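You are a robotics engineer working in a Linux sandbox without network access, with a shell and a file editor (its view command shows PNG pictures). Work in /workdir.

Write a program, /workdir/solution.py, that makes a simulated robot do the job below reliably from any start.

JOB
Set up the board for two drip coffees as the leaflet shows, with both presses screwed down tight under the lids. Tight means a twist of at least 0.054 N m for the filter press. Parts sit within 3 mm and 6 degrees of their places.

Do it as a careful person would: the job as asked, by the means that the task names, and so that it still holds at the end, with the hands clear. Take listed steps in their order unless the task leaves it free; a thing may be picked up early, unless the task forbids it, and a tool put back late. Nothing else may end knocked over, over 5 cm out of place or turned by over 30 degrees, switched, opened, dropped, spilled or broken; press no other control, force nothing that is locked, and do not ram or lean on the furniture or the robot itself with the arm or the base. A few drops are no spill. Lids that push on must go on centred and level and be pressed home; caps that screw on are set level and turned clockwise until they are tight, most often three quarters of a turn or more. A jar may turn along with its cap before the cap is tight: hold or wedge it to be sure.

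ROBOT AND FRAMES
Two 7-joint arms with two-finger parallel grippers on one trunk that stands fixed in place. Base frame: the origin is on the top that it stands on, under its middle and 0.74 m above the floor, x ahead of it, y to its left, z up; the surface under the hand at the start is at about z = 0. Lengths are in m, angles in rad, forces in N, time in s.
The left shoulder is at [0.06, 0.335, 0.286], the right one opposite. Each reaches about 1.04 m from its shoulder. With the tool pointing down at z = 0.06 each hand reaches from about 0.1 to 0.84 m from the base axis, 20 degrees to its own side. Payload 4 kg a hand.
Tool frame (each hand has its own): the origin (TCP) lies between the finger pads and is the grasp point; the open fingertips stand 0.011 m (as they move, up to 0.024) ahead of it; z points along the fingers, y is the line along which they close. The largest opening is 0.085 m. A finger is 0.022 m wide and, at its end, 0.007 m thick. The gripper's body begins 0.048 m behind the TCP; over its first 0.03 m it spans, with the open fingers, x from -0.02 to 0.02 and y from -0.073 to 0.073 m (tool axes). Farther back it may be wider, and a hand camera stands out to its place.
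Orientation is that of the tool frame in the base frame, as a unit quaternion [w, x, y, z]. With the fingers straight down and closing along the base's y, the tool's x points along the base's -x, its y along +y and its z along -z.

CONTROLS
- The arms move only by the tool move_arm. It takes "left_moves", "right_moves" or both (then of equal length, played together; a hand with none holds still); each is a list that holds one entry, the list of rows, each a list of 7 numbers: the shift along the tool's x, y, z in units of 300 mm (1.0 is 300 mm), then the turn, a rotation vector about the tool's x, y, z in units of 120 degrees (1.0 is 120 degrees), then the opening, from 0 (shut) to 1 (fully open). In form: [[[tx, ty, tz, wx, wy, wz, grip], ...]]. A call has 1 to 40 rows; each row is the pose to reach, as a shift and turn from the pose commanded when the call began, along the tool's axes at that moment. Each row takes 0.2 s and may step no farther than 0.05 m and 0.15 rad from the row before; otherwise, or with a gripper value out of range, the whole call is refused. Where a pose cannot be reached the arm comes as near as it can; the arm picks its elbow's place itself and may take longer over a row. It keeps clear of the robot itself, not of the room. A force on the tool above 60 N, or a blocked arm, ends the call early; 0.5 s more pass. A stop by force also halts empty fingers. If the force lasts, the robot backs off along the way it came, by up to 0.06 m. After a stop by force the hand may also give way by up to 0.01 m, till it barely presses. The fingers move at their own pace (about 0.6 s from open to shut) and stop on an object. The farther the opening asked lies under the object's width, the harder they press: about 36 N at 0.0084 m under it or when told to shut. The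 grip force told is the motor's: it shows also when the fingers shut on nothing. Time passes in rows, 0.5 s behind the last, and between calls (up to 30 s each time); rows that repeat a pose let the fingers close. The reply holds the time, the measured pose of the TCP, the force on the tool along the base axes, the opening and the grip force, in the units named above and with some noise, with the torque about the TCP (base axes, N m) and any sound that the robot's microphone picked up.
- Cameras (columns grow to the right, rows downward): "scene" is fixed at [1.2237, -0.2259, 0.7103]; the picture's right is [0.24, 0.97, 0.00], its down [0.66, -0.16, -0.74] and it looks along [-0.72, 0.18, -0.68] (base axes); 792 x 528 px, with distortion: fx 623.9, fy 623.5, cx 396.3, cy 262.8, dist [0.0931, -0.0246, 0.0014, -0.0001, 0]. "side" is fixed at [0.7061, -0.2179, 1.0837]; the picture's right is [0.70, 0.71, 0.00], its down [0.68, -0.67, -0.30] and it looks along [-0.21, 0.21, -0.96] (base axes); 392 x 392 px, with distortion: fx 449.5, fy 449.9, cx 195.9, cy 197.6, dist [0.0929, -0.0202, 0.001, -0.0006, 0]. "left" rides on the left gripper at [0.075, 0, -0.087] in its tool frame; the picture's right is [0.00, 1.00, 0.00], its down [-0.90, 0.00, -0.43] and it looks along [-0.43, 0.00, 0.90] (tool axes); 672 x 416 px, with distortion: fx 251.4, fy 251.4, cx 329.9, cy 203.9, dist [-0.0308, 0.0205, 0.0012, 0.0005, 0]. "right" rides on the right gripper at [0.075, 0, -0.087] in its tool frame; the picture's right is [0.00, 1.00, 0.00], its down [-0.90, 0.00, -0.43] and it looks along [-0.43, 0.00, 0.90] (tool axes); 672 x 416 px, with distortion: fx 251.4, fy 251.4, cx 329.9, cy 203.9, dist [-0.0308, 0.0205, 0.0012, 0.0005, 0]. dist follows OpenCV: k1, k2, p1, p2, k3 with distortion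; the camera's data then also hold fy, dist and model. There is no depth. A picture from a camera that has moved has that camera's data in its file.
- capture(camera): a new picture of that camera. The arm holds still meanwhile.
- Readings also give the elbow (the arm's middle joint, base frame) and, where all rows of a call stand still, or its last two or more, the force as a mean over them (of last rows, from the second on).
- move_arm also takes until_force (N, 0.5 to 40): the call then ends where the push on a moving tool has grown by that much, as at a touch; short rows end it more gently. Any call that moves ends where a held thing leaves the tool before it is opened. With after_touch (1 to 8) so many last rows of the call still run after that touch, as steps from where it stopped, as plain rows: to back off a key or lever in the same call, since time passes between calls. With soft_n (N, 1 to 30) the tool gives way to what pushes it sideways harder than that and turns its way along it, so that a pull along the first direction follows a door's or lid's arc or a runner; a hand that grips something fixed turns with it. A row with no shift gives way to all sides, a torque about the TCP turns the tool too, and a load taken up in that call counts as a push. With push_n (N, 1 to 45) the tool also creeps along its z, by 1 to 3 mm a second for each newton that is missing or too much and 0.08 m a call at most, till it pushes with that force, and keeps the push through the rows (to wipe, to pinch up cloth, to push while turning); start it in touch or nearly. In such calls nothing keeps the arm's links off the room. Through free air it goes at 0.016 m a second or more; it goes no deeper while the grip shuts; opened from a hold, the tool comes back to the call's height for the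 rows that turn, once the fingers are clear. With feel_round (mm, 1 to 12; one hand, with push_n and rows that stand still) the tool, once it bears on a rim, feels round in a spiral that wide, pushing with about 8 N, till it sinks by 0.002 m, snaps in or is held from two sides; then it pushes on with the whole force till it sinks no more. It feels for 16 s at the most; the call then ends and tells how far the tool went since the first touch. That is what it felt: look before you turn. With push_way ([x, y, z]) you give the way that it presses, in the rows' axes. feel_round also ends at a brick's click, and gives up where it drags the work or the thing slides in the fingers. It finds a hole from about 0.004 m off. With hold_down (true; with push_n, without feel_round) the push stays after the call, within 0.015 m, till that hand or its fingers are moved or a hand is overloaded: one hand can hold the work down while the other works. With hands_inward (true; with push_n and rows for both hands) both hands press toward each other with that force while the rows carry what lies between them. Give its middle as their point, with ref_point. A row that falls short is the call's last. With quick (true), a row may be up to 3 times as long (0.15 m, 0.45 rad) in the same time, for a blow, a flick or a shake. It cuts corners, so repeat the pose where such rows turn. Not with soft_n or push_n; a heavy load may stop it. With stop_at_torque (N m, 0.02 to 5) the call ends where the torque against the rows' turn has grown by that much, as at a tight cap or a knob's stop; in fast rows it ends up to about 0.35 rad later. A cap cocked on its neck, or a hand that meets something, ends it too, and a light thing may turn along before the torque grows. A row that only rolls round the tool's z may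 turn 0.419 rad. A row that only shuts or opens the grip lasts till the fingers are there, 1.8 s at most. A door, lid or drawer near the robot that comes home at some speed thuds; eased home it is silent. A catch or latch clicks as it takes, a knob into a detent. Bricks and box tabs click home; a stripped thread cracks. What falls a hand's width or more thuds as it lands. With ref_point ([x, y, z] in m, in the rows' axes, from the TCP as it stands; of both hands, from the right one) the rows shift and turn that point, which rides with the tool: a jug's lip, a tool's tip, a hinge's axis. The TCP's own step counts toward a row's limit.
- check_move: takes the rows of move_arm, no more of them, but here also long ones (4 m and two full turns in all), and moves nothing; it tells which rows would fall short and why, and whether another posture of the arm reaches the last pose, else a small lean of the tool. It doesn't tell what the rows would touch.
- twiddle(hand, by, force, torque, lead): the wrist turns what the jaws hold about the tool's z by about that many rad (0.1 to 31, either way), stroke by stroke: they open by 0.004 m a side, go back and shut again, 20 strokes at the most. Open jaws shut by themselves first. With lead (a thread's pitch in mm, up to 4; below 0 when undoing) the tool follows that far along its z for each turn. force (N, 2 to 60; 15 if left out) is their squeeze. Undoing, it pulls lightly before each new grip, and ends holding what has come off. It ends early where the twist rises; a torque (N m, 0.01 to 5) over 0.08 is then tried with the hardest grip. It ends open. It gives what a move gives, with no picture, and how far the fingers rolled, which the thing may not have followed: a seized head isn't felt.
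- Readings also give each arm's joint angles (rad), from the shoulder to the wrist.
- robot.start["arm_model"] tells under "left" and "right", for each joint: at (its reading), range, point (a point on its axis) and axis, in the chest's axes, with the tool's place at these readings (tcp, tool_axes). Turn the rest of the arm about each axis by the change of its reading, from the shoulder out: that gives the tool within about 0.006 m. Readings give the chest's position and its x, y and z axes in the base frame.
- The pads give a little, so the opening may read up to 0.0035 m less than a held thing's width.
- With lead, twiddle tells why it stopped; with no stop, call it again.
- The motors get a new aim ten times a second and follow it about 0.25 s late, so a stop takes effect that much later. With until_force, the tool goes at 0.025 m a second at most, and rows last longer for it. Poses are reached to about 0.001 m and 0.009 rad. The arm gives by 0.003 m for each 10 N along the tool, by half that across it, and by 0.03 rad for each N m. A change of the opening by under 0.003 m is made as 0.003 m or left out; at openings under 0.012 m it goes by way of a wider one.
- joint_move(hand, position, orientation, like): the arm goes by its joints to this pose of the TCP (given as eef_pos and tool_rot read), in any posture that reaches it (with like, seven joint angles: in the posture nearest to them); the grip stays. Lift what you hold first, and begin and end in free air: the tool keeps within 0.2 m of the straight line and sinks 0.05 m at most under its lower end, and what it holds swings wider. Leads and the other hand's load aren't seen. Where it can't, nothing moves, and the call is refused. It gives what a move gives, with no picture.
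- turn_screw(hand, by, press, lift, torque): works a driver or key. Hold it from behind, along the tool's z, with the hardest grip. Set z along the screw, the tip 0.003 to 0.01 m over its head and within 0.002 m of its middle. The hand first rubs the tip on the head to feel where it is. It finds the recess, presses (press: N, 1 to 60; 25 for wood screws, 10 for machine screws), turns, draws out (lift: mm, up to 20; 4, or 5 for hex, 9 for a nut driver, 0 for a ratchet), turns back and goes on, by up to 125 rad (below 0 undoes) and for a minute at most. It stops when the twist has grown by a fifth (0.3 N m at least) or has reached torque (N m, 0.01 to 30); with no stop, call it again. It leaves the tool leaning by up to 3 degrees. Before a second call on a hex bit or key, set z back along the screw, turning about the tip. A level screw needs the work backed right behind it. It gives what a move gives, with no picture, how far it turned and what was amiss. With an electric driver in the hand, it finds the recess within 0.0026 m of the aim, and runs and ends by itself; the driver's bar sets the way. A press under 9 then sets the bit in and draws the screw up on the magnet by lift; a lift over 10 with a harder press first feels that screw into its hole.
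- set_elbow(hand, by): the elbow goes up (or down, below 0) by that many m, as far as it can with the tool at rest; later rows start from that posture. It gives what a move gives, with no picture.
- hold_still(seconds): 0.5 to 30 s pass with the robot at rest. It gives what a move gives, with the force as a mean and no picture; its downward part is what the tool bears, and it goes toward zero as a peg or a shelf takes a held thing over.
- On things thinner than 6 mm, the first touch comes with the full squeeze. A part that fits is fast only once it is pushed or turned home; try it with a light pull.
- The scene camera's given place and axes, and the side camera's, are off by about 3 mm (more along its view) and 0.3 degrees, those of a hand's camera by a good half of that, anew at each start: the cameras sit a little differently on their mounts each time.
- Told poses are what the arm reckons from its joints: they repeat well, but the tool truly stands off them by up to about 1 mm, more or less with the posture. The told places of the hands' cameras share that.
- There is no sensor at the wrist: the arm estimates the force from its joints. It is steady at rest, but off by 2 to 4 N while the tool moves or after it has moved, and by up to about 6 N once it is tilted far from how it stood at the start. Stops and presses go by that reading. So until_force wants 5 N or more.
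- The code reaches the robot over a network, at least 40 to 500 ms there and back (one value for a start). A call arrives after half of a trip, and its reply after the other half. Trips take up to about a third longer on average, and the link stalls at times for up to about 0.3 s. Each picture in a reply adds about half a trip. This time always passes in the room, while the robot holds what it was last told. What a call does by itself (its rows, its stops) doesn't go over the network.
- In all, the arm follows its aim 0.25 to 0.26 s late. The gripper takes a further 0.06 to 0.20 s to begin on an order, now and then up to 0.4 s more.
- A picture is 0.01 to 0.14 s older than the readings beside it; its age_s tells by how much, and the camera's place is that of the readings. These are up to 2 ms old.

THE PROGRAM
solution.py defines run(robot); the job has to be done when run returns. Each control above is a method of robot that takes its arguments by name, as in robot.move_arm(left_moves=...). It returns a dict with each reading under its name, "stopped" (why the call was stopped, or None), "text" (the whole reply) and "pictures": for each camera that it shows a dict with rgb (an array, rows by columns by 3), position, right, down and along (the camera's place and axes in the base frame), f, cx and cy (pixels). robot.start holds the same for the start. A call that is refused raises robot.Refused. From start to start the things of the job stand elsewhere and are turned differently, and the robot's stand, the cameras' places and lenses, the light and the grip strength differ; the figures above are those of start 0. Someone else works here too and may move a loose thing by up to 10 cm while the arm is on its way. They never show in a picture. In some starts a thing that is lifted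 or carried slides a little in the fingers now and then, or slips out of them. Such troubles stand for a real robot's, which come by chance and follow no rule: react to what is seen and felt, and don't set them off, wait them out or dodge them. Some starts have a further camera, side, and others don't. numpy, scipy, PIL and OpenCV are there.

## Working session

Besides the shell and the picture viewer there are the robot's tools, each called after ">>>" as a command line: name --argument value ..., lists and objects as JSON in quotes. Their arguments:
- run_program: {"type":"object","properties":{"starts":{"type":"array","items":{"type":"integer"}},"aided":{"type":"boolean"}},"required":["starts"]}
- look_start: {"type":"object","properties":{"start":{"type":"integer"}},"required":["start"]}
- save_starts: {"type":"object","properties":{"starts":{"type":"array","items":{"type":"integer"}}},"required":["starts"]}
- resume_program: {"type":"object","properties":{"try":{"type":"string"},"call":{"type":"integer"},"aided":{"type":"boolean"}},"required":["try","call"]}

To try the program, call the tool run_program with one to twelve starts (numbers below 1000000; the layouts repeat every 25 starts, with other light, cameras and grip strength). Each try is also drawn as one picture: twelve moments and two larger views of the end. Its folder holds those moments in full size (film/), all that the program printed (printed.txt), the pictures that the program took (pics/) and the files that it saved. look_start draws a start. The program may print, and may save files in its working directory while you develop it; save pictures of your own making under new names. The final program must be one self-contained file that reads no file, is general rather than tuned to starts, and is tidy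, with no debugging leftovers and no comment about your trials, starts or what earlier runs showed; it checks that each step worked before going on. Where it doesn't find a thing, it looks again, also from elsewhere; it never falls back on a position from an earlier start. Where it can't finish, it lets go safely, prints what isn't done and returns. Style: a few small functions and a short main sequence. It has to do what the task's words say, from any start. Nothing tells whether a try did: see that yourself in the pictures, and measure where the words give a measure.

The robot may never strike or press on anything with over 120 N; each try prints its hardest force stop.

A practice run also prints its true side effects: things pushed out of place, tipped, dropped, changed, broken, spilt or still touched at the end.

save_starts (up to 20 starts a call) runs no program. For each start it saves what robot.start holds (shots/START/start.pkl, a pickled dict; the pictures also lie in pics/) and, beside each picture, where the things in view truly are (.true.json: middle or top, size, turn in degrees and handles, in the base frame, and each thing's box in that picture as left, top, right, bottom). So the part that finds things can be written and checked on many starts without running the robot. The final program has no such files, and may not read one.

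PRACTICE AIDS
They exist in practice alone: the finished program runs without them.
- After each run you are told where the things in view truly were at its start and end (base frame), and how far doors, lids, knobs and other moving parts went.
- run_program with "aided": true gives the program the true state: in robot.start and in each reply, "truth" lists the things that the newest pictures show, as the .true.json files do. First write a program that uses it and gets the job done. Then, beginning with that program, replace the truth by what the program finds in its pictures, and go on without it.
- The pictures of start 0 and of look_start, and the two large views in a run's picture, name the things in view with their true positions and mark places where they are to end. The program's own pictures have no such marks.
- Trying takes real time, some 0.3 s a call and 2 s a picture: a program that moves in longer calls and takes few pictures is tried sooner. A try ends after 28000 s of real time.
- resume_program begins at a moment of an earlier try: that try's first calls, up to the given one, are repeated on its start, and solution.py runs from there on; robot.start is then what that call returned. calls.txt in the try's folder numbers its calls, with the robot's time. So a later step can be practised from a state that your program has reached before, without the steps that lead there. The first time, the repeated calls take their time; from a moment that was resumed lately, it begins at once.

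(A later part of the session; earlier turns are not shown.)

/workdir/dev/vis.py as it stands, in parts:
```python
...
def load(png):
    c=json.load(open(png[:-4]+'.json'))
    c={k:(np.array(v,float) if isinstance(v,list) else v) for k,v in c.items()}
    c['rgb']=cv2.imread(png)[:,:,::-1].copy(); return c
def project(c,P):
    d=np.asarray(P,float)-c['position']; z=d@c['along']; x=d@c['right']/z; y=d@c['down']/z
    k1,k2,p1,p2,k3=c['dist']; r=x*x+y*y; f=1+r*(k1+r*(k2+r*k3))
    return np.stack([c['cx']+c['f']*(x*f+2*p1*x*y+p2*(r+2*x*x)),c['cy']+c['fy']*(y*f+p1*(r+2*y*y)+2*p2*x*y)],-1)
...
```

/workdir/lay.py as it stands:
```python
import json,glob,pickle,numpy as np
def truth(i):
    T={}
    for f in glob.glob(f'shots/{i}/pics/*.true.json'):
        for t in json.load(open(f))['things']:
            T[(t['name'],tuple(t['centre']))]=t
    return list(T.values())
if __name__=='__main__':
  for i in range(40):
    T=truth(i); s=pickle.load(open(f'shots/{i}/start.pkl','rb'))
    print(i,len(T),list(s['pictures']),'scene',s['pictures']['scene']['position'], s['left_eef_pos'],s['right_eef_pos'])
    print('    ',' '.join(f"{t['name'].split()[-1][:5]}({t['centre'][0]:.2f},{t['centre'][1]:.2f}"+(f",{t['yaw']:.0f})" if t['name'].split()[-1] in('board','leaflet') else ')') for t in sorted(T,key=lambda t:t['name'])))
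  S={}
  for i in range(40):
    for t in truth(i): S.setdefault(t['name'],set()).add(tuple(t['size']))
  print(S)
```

```bash
cd /workdir; python3 -c "
import sys; sys.path.insert(0,'dev'); sys.path.insert(0,'.')
from vis import *
from lay import truth
ims=[]
for i in range(25):
    t=[t for t in truth(i) if 'leaflet' in t['name']][0]; y=np.radians(t['yaw']); a=np.radians(55)
    ex=np.array([np.cos(y),np.sin(y),0]); ey=np.array([-np.sin(y),np.cos(y),0]); eu=ey*np.cos(a)+[0,0,np.sin(a)]
    best=None
    for j in (i,i+25):
      if j>39: continue
      c=load(f'shots/{j}/pics/000_scene.png'); d=c['position']-t['centre']; q=(d@np.cross(ex,eu))/np.linalg.norm(d)**2*c['f']
      if best is None or q>best[0]: best=(q,c)
    U,V=np.meshgrid(np.linspace(-.24,.24,360),np.linspace(.19,-.19,285))
    uv=project(best[1],np.array(t['centre'])+U[...,None]*ex+V[...,None]*eu).astype(np.float32)
    ims.append(cv2.remap(best[1]['rgb'],uv[...,0],uv[...,1],cv2.INTER_CUBIC)[:,:,::-1])
cv2.imwrite('v/a.png',np.vstack([np.hstack(ims[k:k+5]) for k in range(0,25,5)]))
def sidev(c,o,ex):
    X,Z=np.meshgrid(np.arange(-200,200)/1000*0.75,np.arange(560,-40,-1)/1000*0.75)
    uv=project(c,o+X[...,None]*ex+Z[...,None]*np.array([0,0,1.])).astype(np.float32)
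    im=cv2.remap(c['rgb'],uv[...,0],uv[...,1],cv2.INTER_CUBIC)[:,:,::-1].copy(); g=im.copy()
    for k in range(-3,4): cv2.line(g,(int(200+k*50/.75),0),(int(200+k*50/.75),600),(0,255,255))
    for k in range(9): cv2.line(g,(0,int(560-k*50/.75)),(400,int(560-k*50/.75)),(0,255,255))
    return cv2.addWeighted(im,.8,g,.2,0)
s=pickle.load(open('shots/17/start.pkl','rb')); s2=pickle.load(open('shots/2/start.pkl','rb'))
r=[sidev(load('shots/17/pics/000_scene.png'),np.zeros(3),np.array([1.,0,0])),sidev(load('shots/4/pics/000_scene.png'),np.zeros(3),np.array([0,1.,0])),
 sidev(load('shots/17/pics/000_scene.png'),np.array(s['left_eef_pos'])-[0,0,.05],np.array([1.,0,0])),sidev(s2['pictures']['scene'],np.array(s2['left_eef_pos'])-[0,0,.05],np.array([0,1.,0]))]
cv2.imwrite('v/b.png',np.vstack([np.hstack(r),np.hstack([cv2.resize(cv2.imread(f'shots/{k}/pics/000_scene.png'),(800,533)) for k in (15,18)])]))
"
```

```text
(no output)
```

View /workdir/v/a.png

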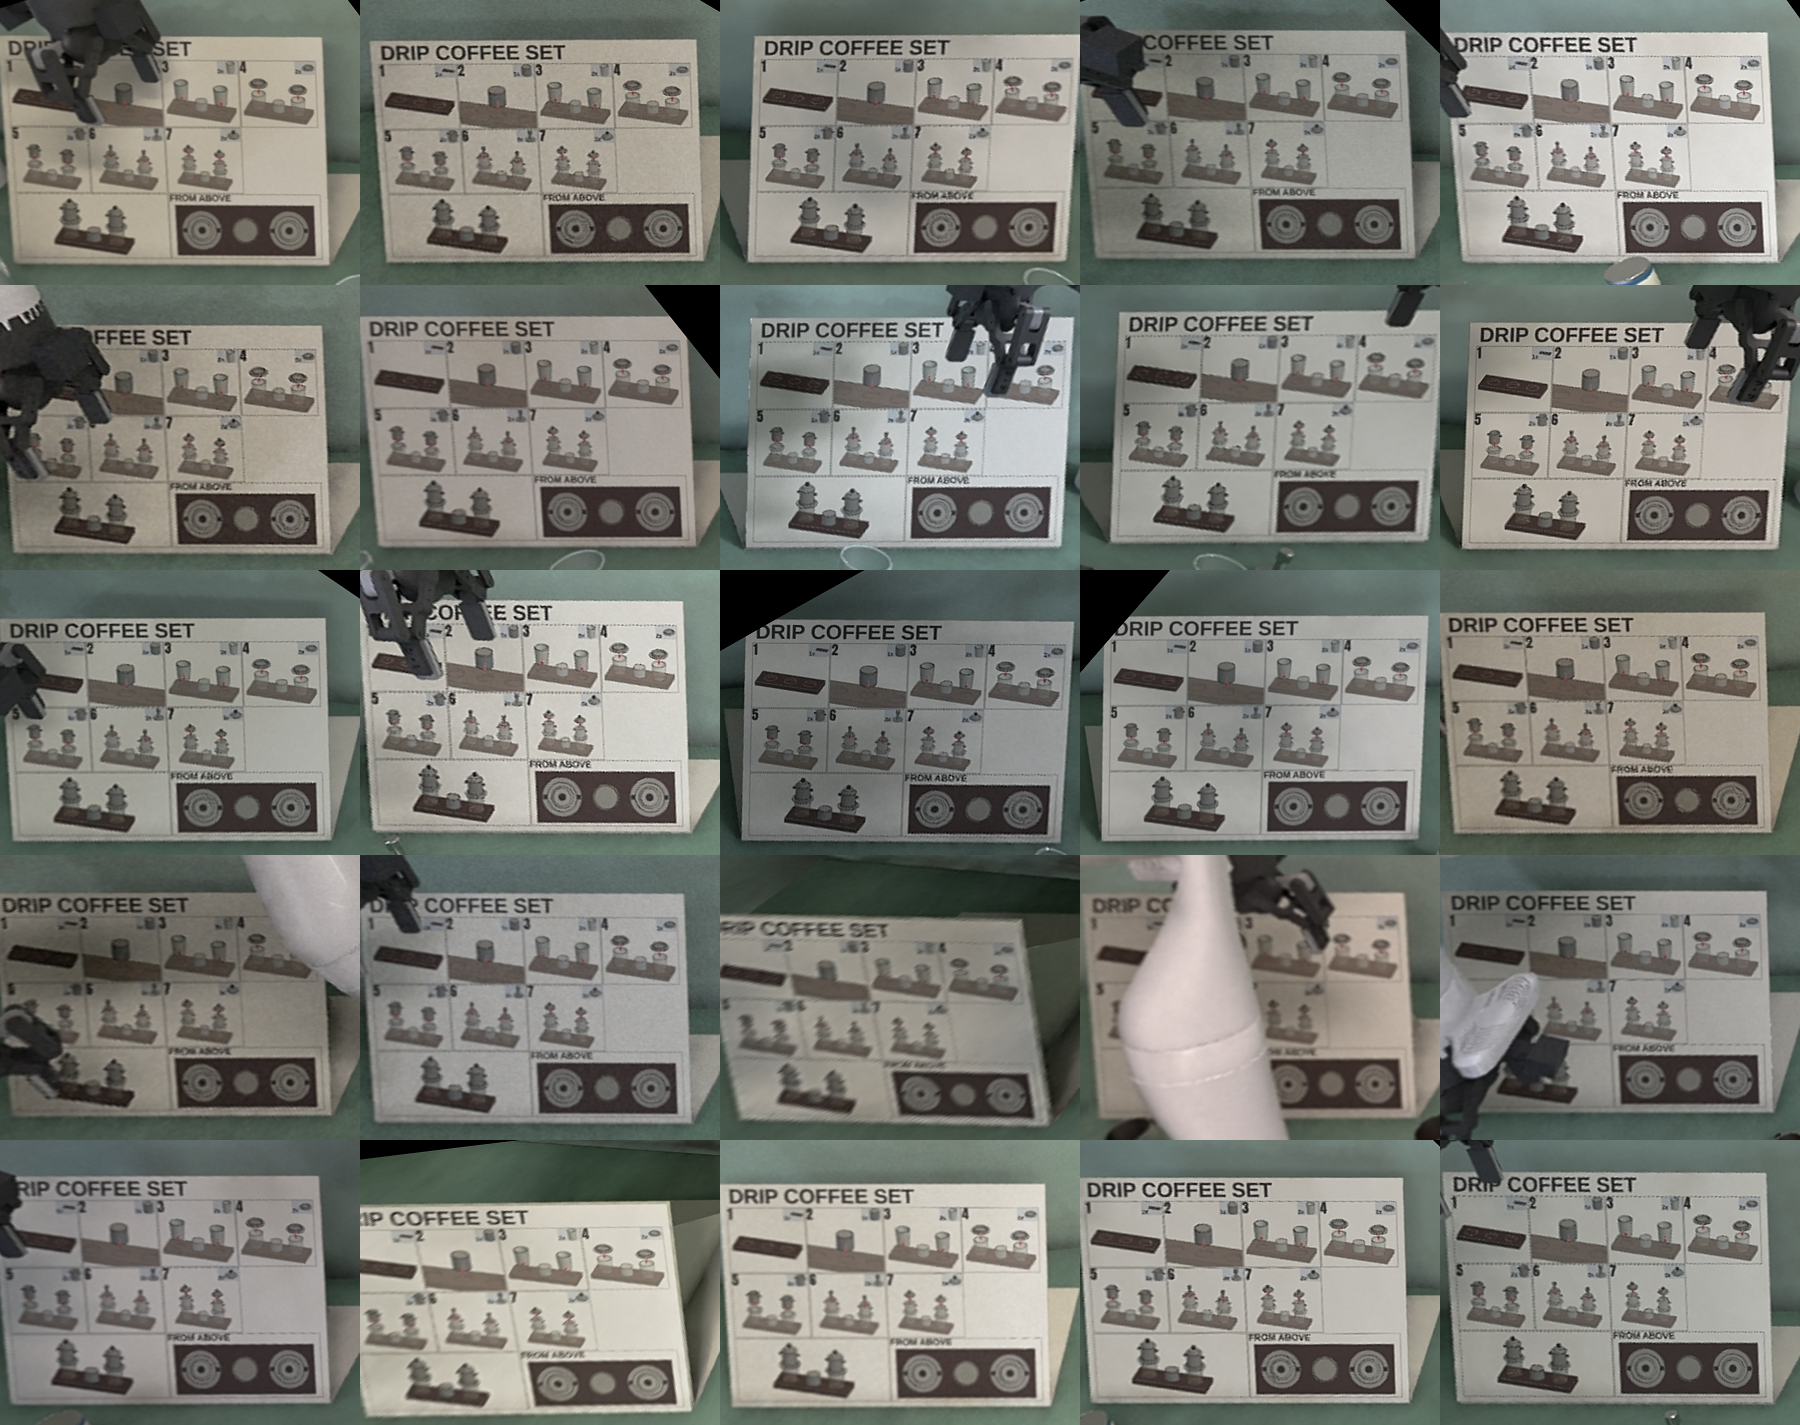

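View /workdir/v/b.png

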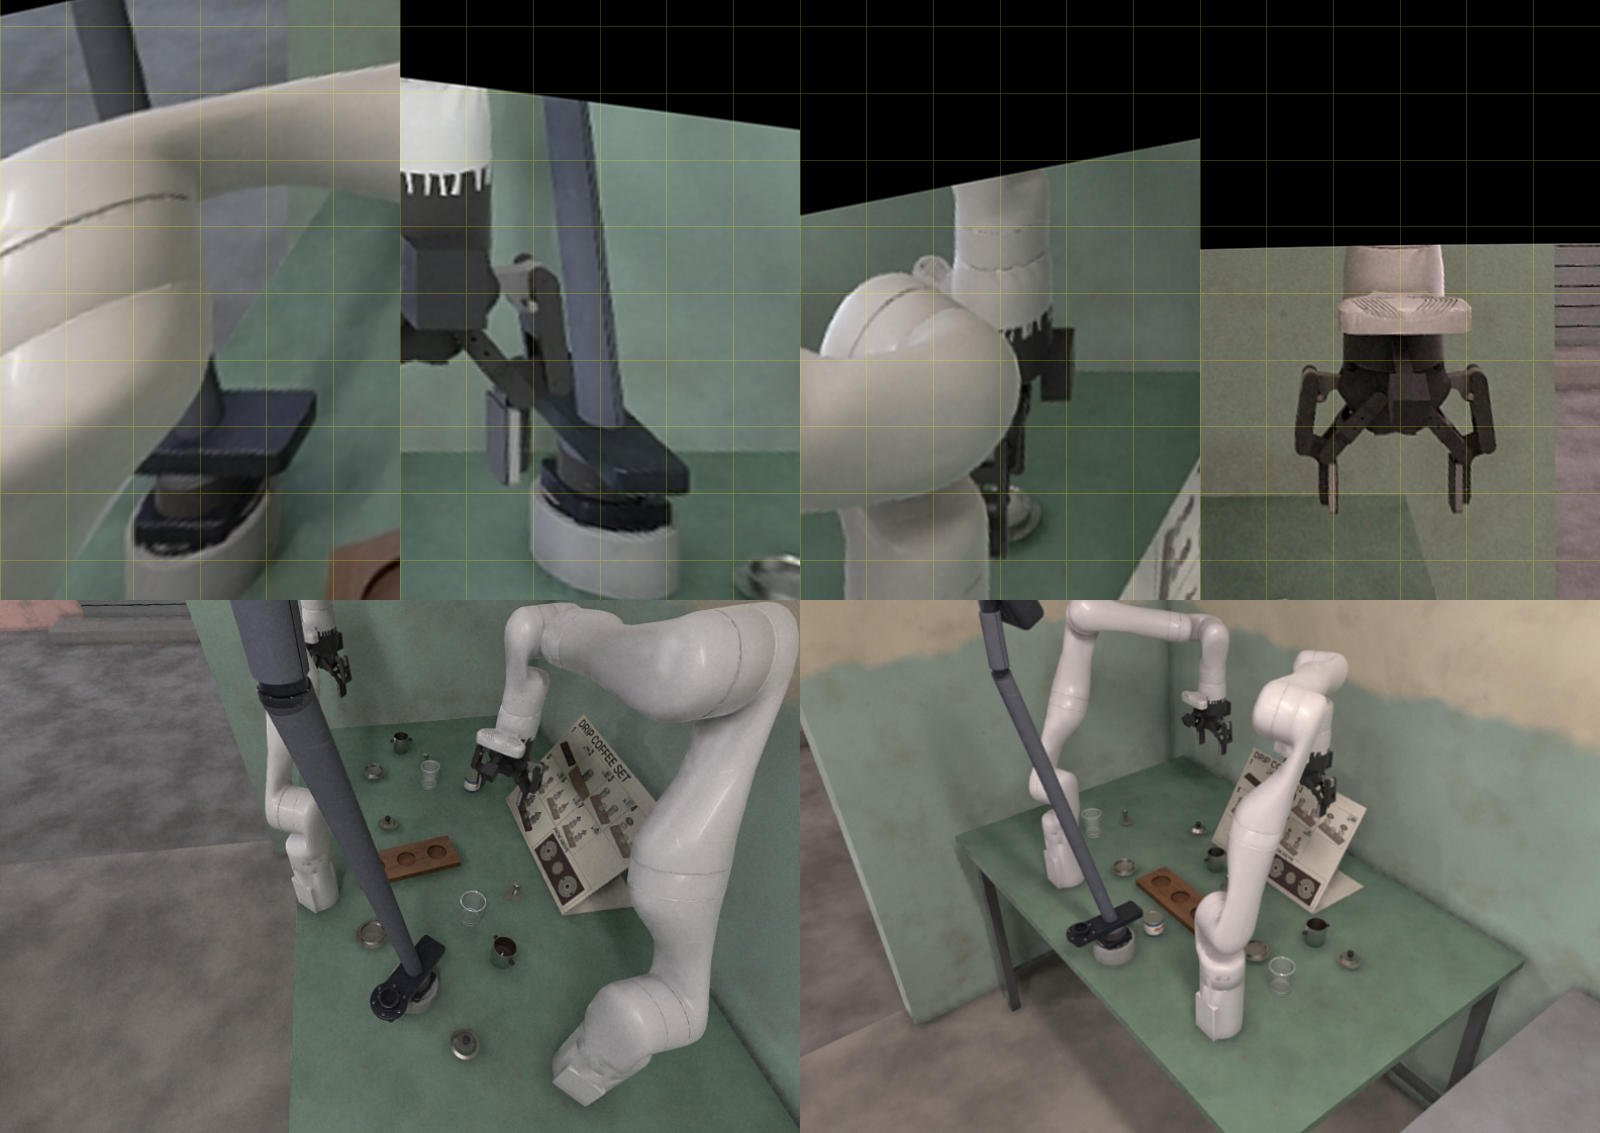

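```bash
cd /workdir; ls; cat dev/base.py; cat dev/vis.py; cat lay.py; ls runs
```

```text
dev
lay.py
pics
runs
shots
solution.py
start0
v
import numpy as np, cv2, pickle
from scipy.spatial.transform import Rotation as Rot, Slerp
np.set_printoptions(precision=4,suppress=True,linewidth=170)
SH={'left':np.array([0.06,0.33,0.286]),'right':np.array([0.06,-0.33,0.286])}
SG={'left':1,'right':-1}
def Rz(a): return Rot.from_rotvec([0,0,a]).as_matrix()
def Ry(a): return Rot.from_rotvec([0,a,0]).as_matrix()
def qR(q): return Rot.from_quat([q[1],q[2],q[3],q[0]]).as_matrix()
def Rq(R):
    q=Rot.from_matrix(R).as_quat(); return [float(q[3]),float(q[0]),float(q[1]),float(q[2])]
def wrap(a): return (a+np.pi)%(2*np.pi)-np.pi
def tool(h,t=0,roll=0): return Rz(h)@Ry(np.pi-t)@Rz(np.pi+roll)
def posture(h,p,R):
    w=np.array(p)-0.3095*R[:,2]-SH[h]; az=np.arctan2(w[1],w[0]); d=np.linalg.norm(w)
    a,b=0.4208,0.3143
    q4=np.arccos(np.clip((d*d-a*a-b*b)/(2*a*b),-1,1))
    q2=np.arctan2(np.hypot(w[0],w[1]),w[2])-np.arctan2(b*np.sin(q4),a+b*np.cos(q4))
    M=(Rz(az)@Ry(q2+q4)).T@R@Rz(np.pi)
    q6=np.arccos(np.clip(M[2,2],-1,1)); q5=np.arctan2(M[1,2],M[0,2]); q7=np.arctan2(M[2,1],-M[2,0])
    if abs(q5)>np.pi/2: q5,q6,q7=wrap(q5+np.pi),-q6,wrap(q7+np.pi)
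    s=SG[h]
    return np.array([-s*az,q2,0,q4,s*q5,q6,s*q7])
def azim(h,p): return np.arctan2(p[1]-SH[h][1],p[0]-SH[h][0])
class B:
    def __init__(s,robot):
        s.r=robot; s.last=robot.start; s.g={h:min(1,robot.start[h+'_gripper_width']/0.085) if robot.start[h+'_gripper_force']<5 else 0 for h in SH}
    def pose(s,h): return np.array(s.last[h+'_eef_pos']),qR(s.last[h+'_tool_rot'])
    def rows(s,h,way,step=0.045,ang=0.14):
        p0,R0=s.pose(h); pa,Ra=p0,R0; rows=[]
        for p,R in way:
            p=np.array(p,float); w=Rot.from_matrix(Ra.T@R).as_rotvec()
            n=max(1,int(np.ceil(max(np.linalg.norm(p-pa)/step,np.linalg.norm(w)/ang))))
            for k in range(1,n+1):
                pk=pa+(p-pa)*k/n; Rk=Ra@Rot.from_rotvec(w*k/n).as_matrix()
                rows.append([float(v) for v in [*(R0.T@(pk-p0)/0.3),*(Rot.from_matrix(R0.T@Rk).as_rotvec()/np.radians(120)),s.g[h]]])
            pa,Ra=p,R
        return rows
    def go(s,h,p,R=None,g=None,step=0.045,hold=0,**kw):
        if g is not None: s.g[h]=float(np.clip(g/0.085,0,1))
        if R is None: R=s.pose(h)[1]
        rows=s.rows(h,[(p,R)],step); rows+=rows[-1:]*hold
        s.last=s.r.move_arm(**{h+'_moves':[rows]},**kw)
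        if s.last['stopped']: print('stopped:',s.last['stopped'])
        return s.last
    def grip(s,h,g):
        s.g[h]=float(np.clip(g/0.085,0,1))
        s.last=s.r.move_arm(**{h+'_moves':[[[0,0,0,0,0,0,s.g[h]]]]})
        return s.last[h+'_gripper_width'],s.last[h+'_gripper_force']
    def jm(s,h,p,R):
        q=posture(h,p,R)
        s.last=s.r.joint_move(hand=h,position=[float(v) for v in p],orientation=Rq(R),like=[float(v) for v in q])
        print('jm',h,q,s.last[h+'_joint angles'],s.last['stopped'],s.last['time_s'])
    def say(s,h,tag=''):
        l=s.last; print(tag,l['time_s'],h,l[h+'_eef_pos'],l[h+'_tool_rot'],'F',l[h+'_force'],'T',l[h+'_ft_torque'],'w',l[h+'_gripper_width'],l[h+'_gripper_force'],'q',l[h+'_joint angles'])
    def cap(s,c):
        r=s.r.capture(camera=c); return r
    def settle(s,h,p,R=None,n=3):
        if R is None: R=s.pose(h)[1]
        for i in range(n):
            q,Q=s.pose(h)
            e=np.linalg.norm(q-p); a=Rot.from_matrix(Q.T@R).magnitude()
            if e<0.0003 and a<0.003: break
            s.go(h,p,R,hold=1)
    def snd(s):
        return [l for l in s.last['text'].split('\n') if not any(k in l for k in ('_eef_pos','_tool_rot','_force:','_ft_torque','_gripper_','joint angles','_elbow','chest','time_s','joints allow'))]
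    def tr(s,xy=(0.388,-0.087)):
        return ' '.join(f"{t['name'].split()[-1]}:{t['centre']},{t['yaw']},{t['tilt']}" for t in s.last.get('truth',[]) if np.hypot(t['centre'][0]-xy[0],t['centre'][1]-xy[1])<0.03)
    def ty(s,xy=(0.388,-0.087)):
        return {t['name'].split()[-1]:(t['yaw'],round(t['centre'][0]*1000),round(t['centre'][1]*1000),round(t['centre'][2]*1000),t['tilt']) for t in s.last.get('truth',[]) if np.hypot(t['centre'][0]-xy[0],t['centre'][1]-xy[1])<0.03}
import numpy as np, cv2, json, pickle
def load(png):
    c=json.load(open(png[:-4]+'.json'))
    c={k:(np.array(v,float) if isinstance(v,list) else v) for k,v in c.items()}
    c['rgb']=cv2.imread(png)[:,:,::-1].copy(); return c
def project(c,P):
    d=np.asarray(P,float)-c['position']; z=d@c['along']; x=d@c['right']/z; y=d@c['down']/z
    k1,k2,p1,p2,k3=c['dist']; r=x*x+y*y; f=1+r*(k1+r*(k2+r*k3))
    return np.stack([c['cx']+c['f']*(x*f+2*p1*x*y+p2*(r+2*x*x)),c['cy']+c['fy']*(y*f+p1*(r+2*y*y)+2*p2*x*y)],-1)
def side(c,o,ez,sc=8,W=45,z0=-8,z1=80):
    v=o-c['position']; ex=np.cross(v,ez); ex/=np.linalg.norm(ex)
    X,Z=np.meshgrid(np.arange(-W*sc,W*sc)/sc/1000,np.arange(z1*sc,z0*sc,-1)/sc/1000)
    uv=project(c,o+X[...,None]*ex+Z[...,None]*ez).astype(np.float32)
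    im=cv2.remap(c['rgb'],uv[...,0],uv[...,1],cv2.INTER_CUBIC)[:,:,::-1].copy()
    g=im.copy()
    for x in range(-40,41,10): cv2.line(g,((x+W)*sc,0),((x+W)*sc,im.shape[0]),(0,255,255),1); cv2.putText(im,str(x),((x+W)*sc,12),0,0.45,(0,0,255))
    for z in range(0,z1,10): cv2.line(g,(0,(z1-z)*sc),(im.shape[1],(z1-z)*sc),(0,255,255),1); cv2.putText(im,str(z),(0,(z1-z)*sc),0,0.45,(0,0,255))
    return cv2.addWeighted(im,0.7,g,0.3,0)
def ortho(c,xy,z,yaw=0,sc=5,W=60,H=60,grid=10):
    X,Y=np.meshgrid(np.arange(-W*sc,W*sc)/sc/1000,np.arange(H*sc,-H*sc,-1)/sc/1000)
    cs,sn=np.cos(yaw),np.sin(yaw)
    uv=project(c,np.stack([xy[0]+cs*X-sn*Y,xy[1]+sn*X+cs*Y,np.full_like(X,z)],-1)).astype(np.float32)
    im=cv2.remap(c['rgb'],uv[...,0],uv[...,1],cv2.INTER_CUBIC)[:,:,::-1].copy(); g=im.copy()
    if grid:
      for x in range(-W//grid*grid,W+1,grid): cv2.line(g,((x+W)*sc,0),((x+W)*sc,im.shape[0]),(0,255,255),1); cv2.putText(im,str(x),((x+W)*sc,12),0,0.4,(0,0,255))
      for y in range(-H//grid*grid,H+1,grid): cv2.line(g,(0,(H-y)*sc),(im.shape[1],(H-y)*sc),(0,255,255),1); cv2.putText(im,str(y),(0,(H-y)*sc),0,0.4,(0,0,255))
    return cv2.addWeighted(im,0.8,g,0.2,0)
import json,glob,pickle,numpy as np
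def truth(i):
    T={}
    for f in glob.glob(f'shots/{i}/pics/*.true.json'):
        for t in json.load(open(f))['things']:
            T[(t['name'],tuple(t['centre']))]=t
    return list(T.values())
if __name__=='__main__':
  for i in range(40):
    T=truth(i); s=pickle.load(open(f'shots/{i}/start.pkl','rb'))
    print(i,len(T),list(s['pictures']),'scene',s['pictures']['scene']['position'], s['left_eef_pos'],s['right_eef_pos'])
    print('    ',' '.join(f"{t['name'].split()[-1][:5]}({t['centre'][0]:.2f},{t['centre'][1]:.2f}"+(f",{t['yaw']:.0f})" if t['name'].split()[-1] in('board','leaflet') else ')') for t in sorted(T,key=lambda t:t['name'])))
  S={}
  for i in range(40):
    for t in truth(i): S.setdefault(t['name'],set()).add(tuple(t['size']))
  print(S)
003_start0
004_start0
005_start0
006_start0
007_start0
008_start0
009_start0
010_start0
011_start0
012_start0
013_start0
014_start0
015_start0
```

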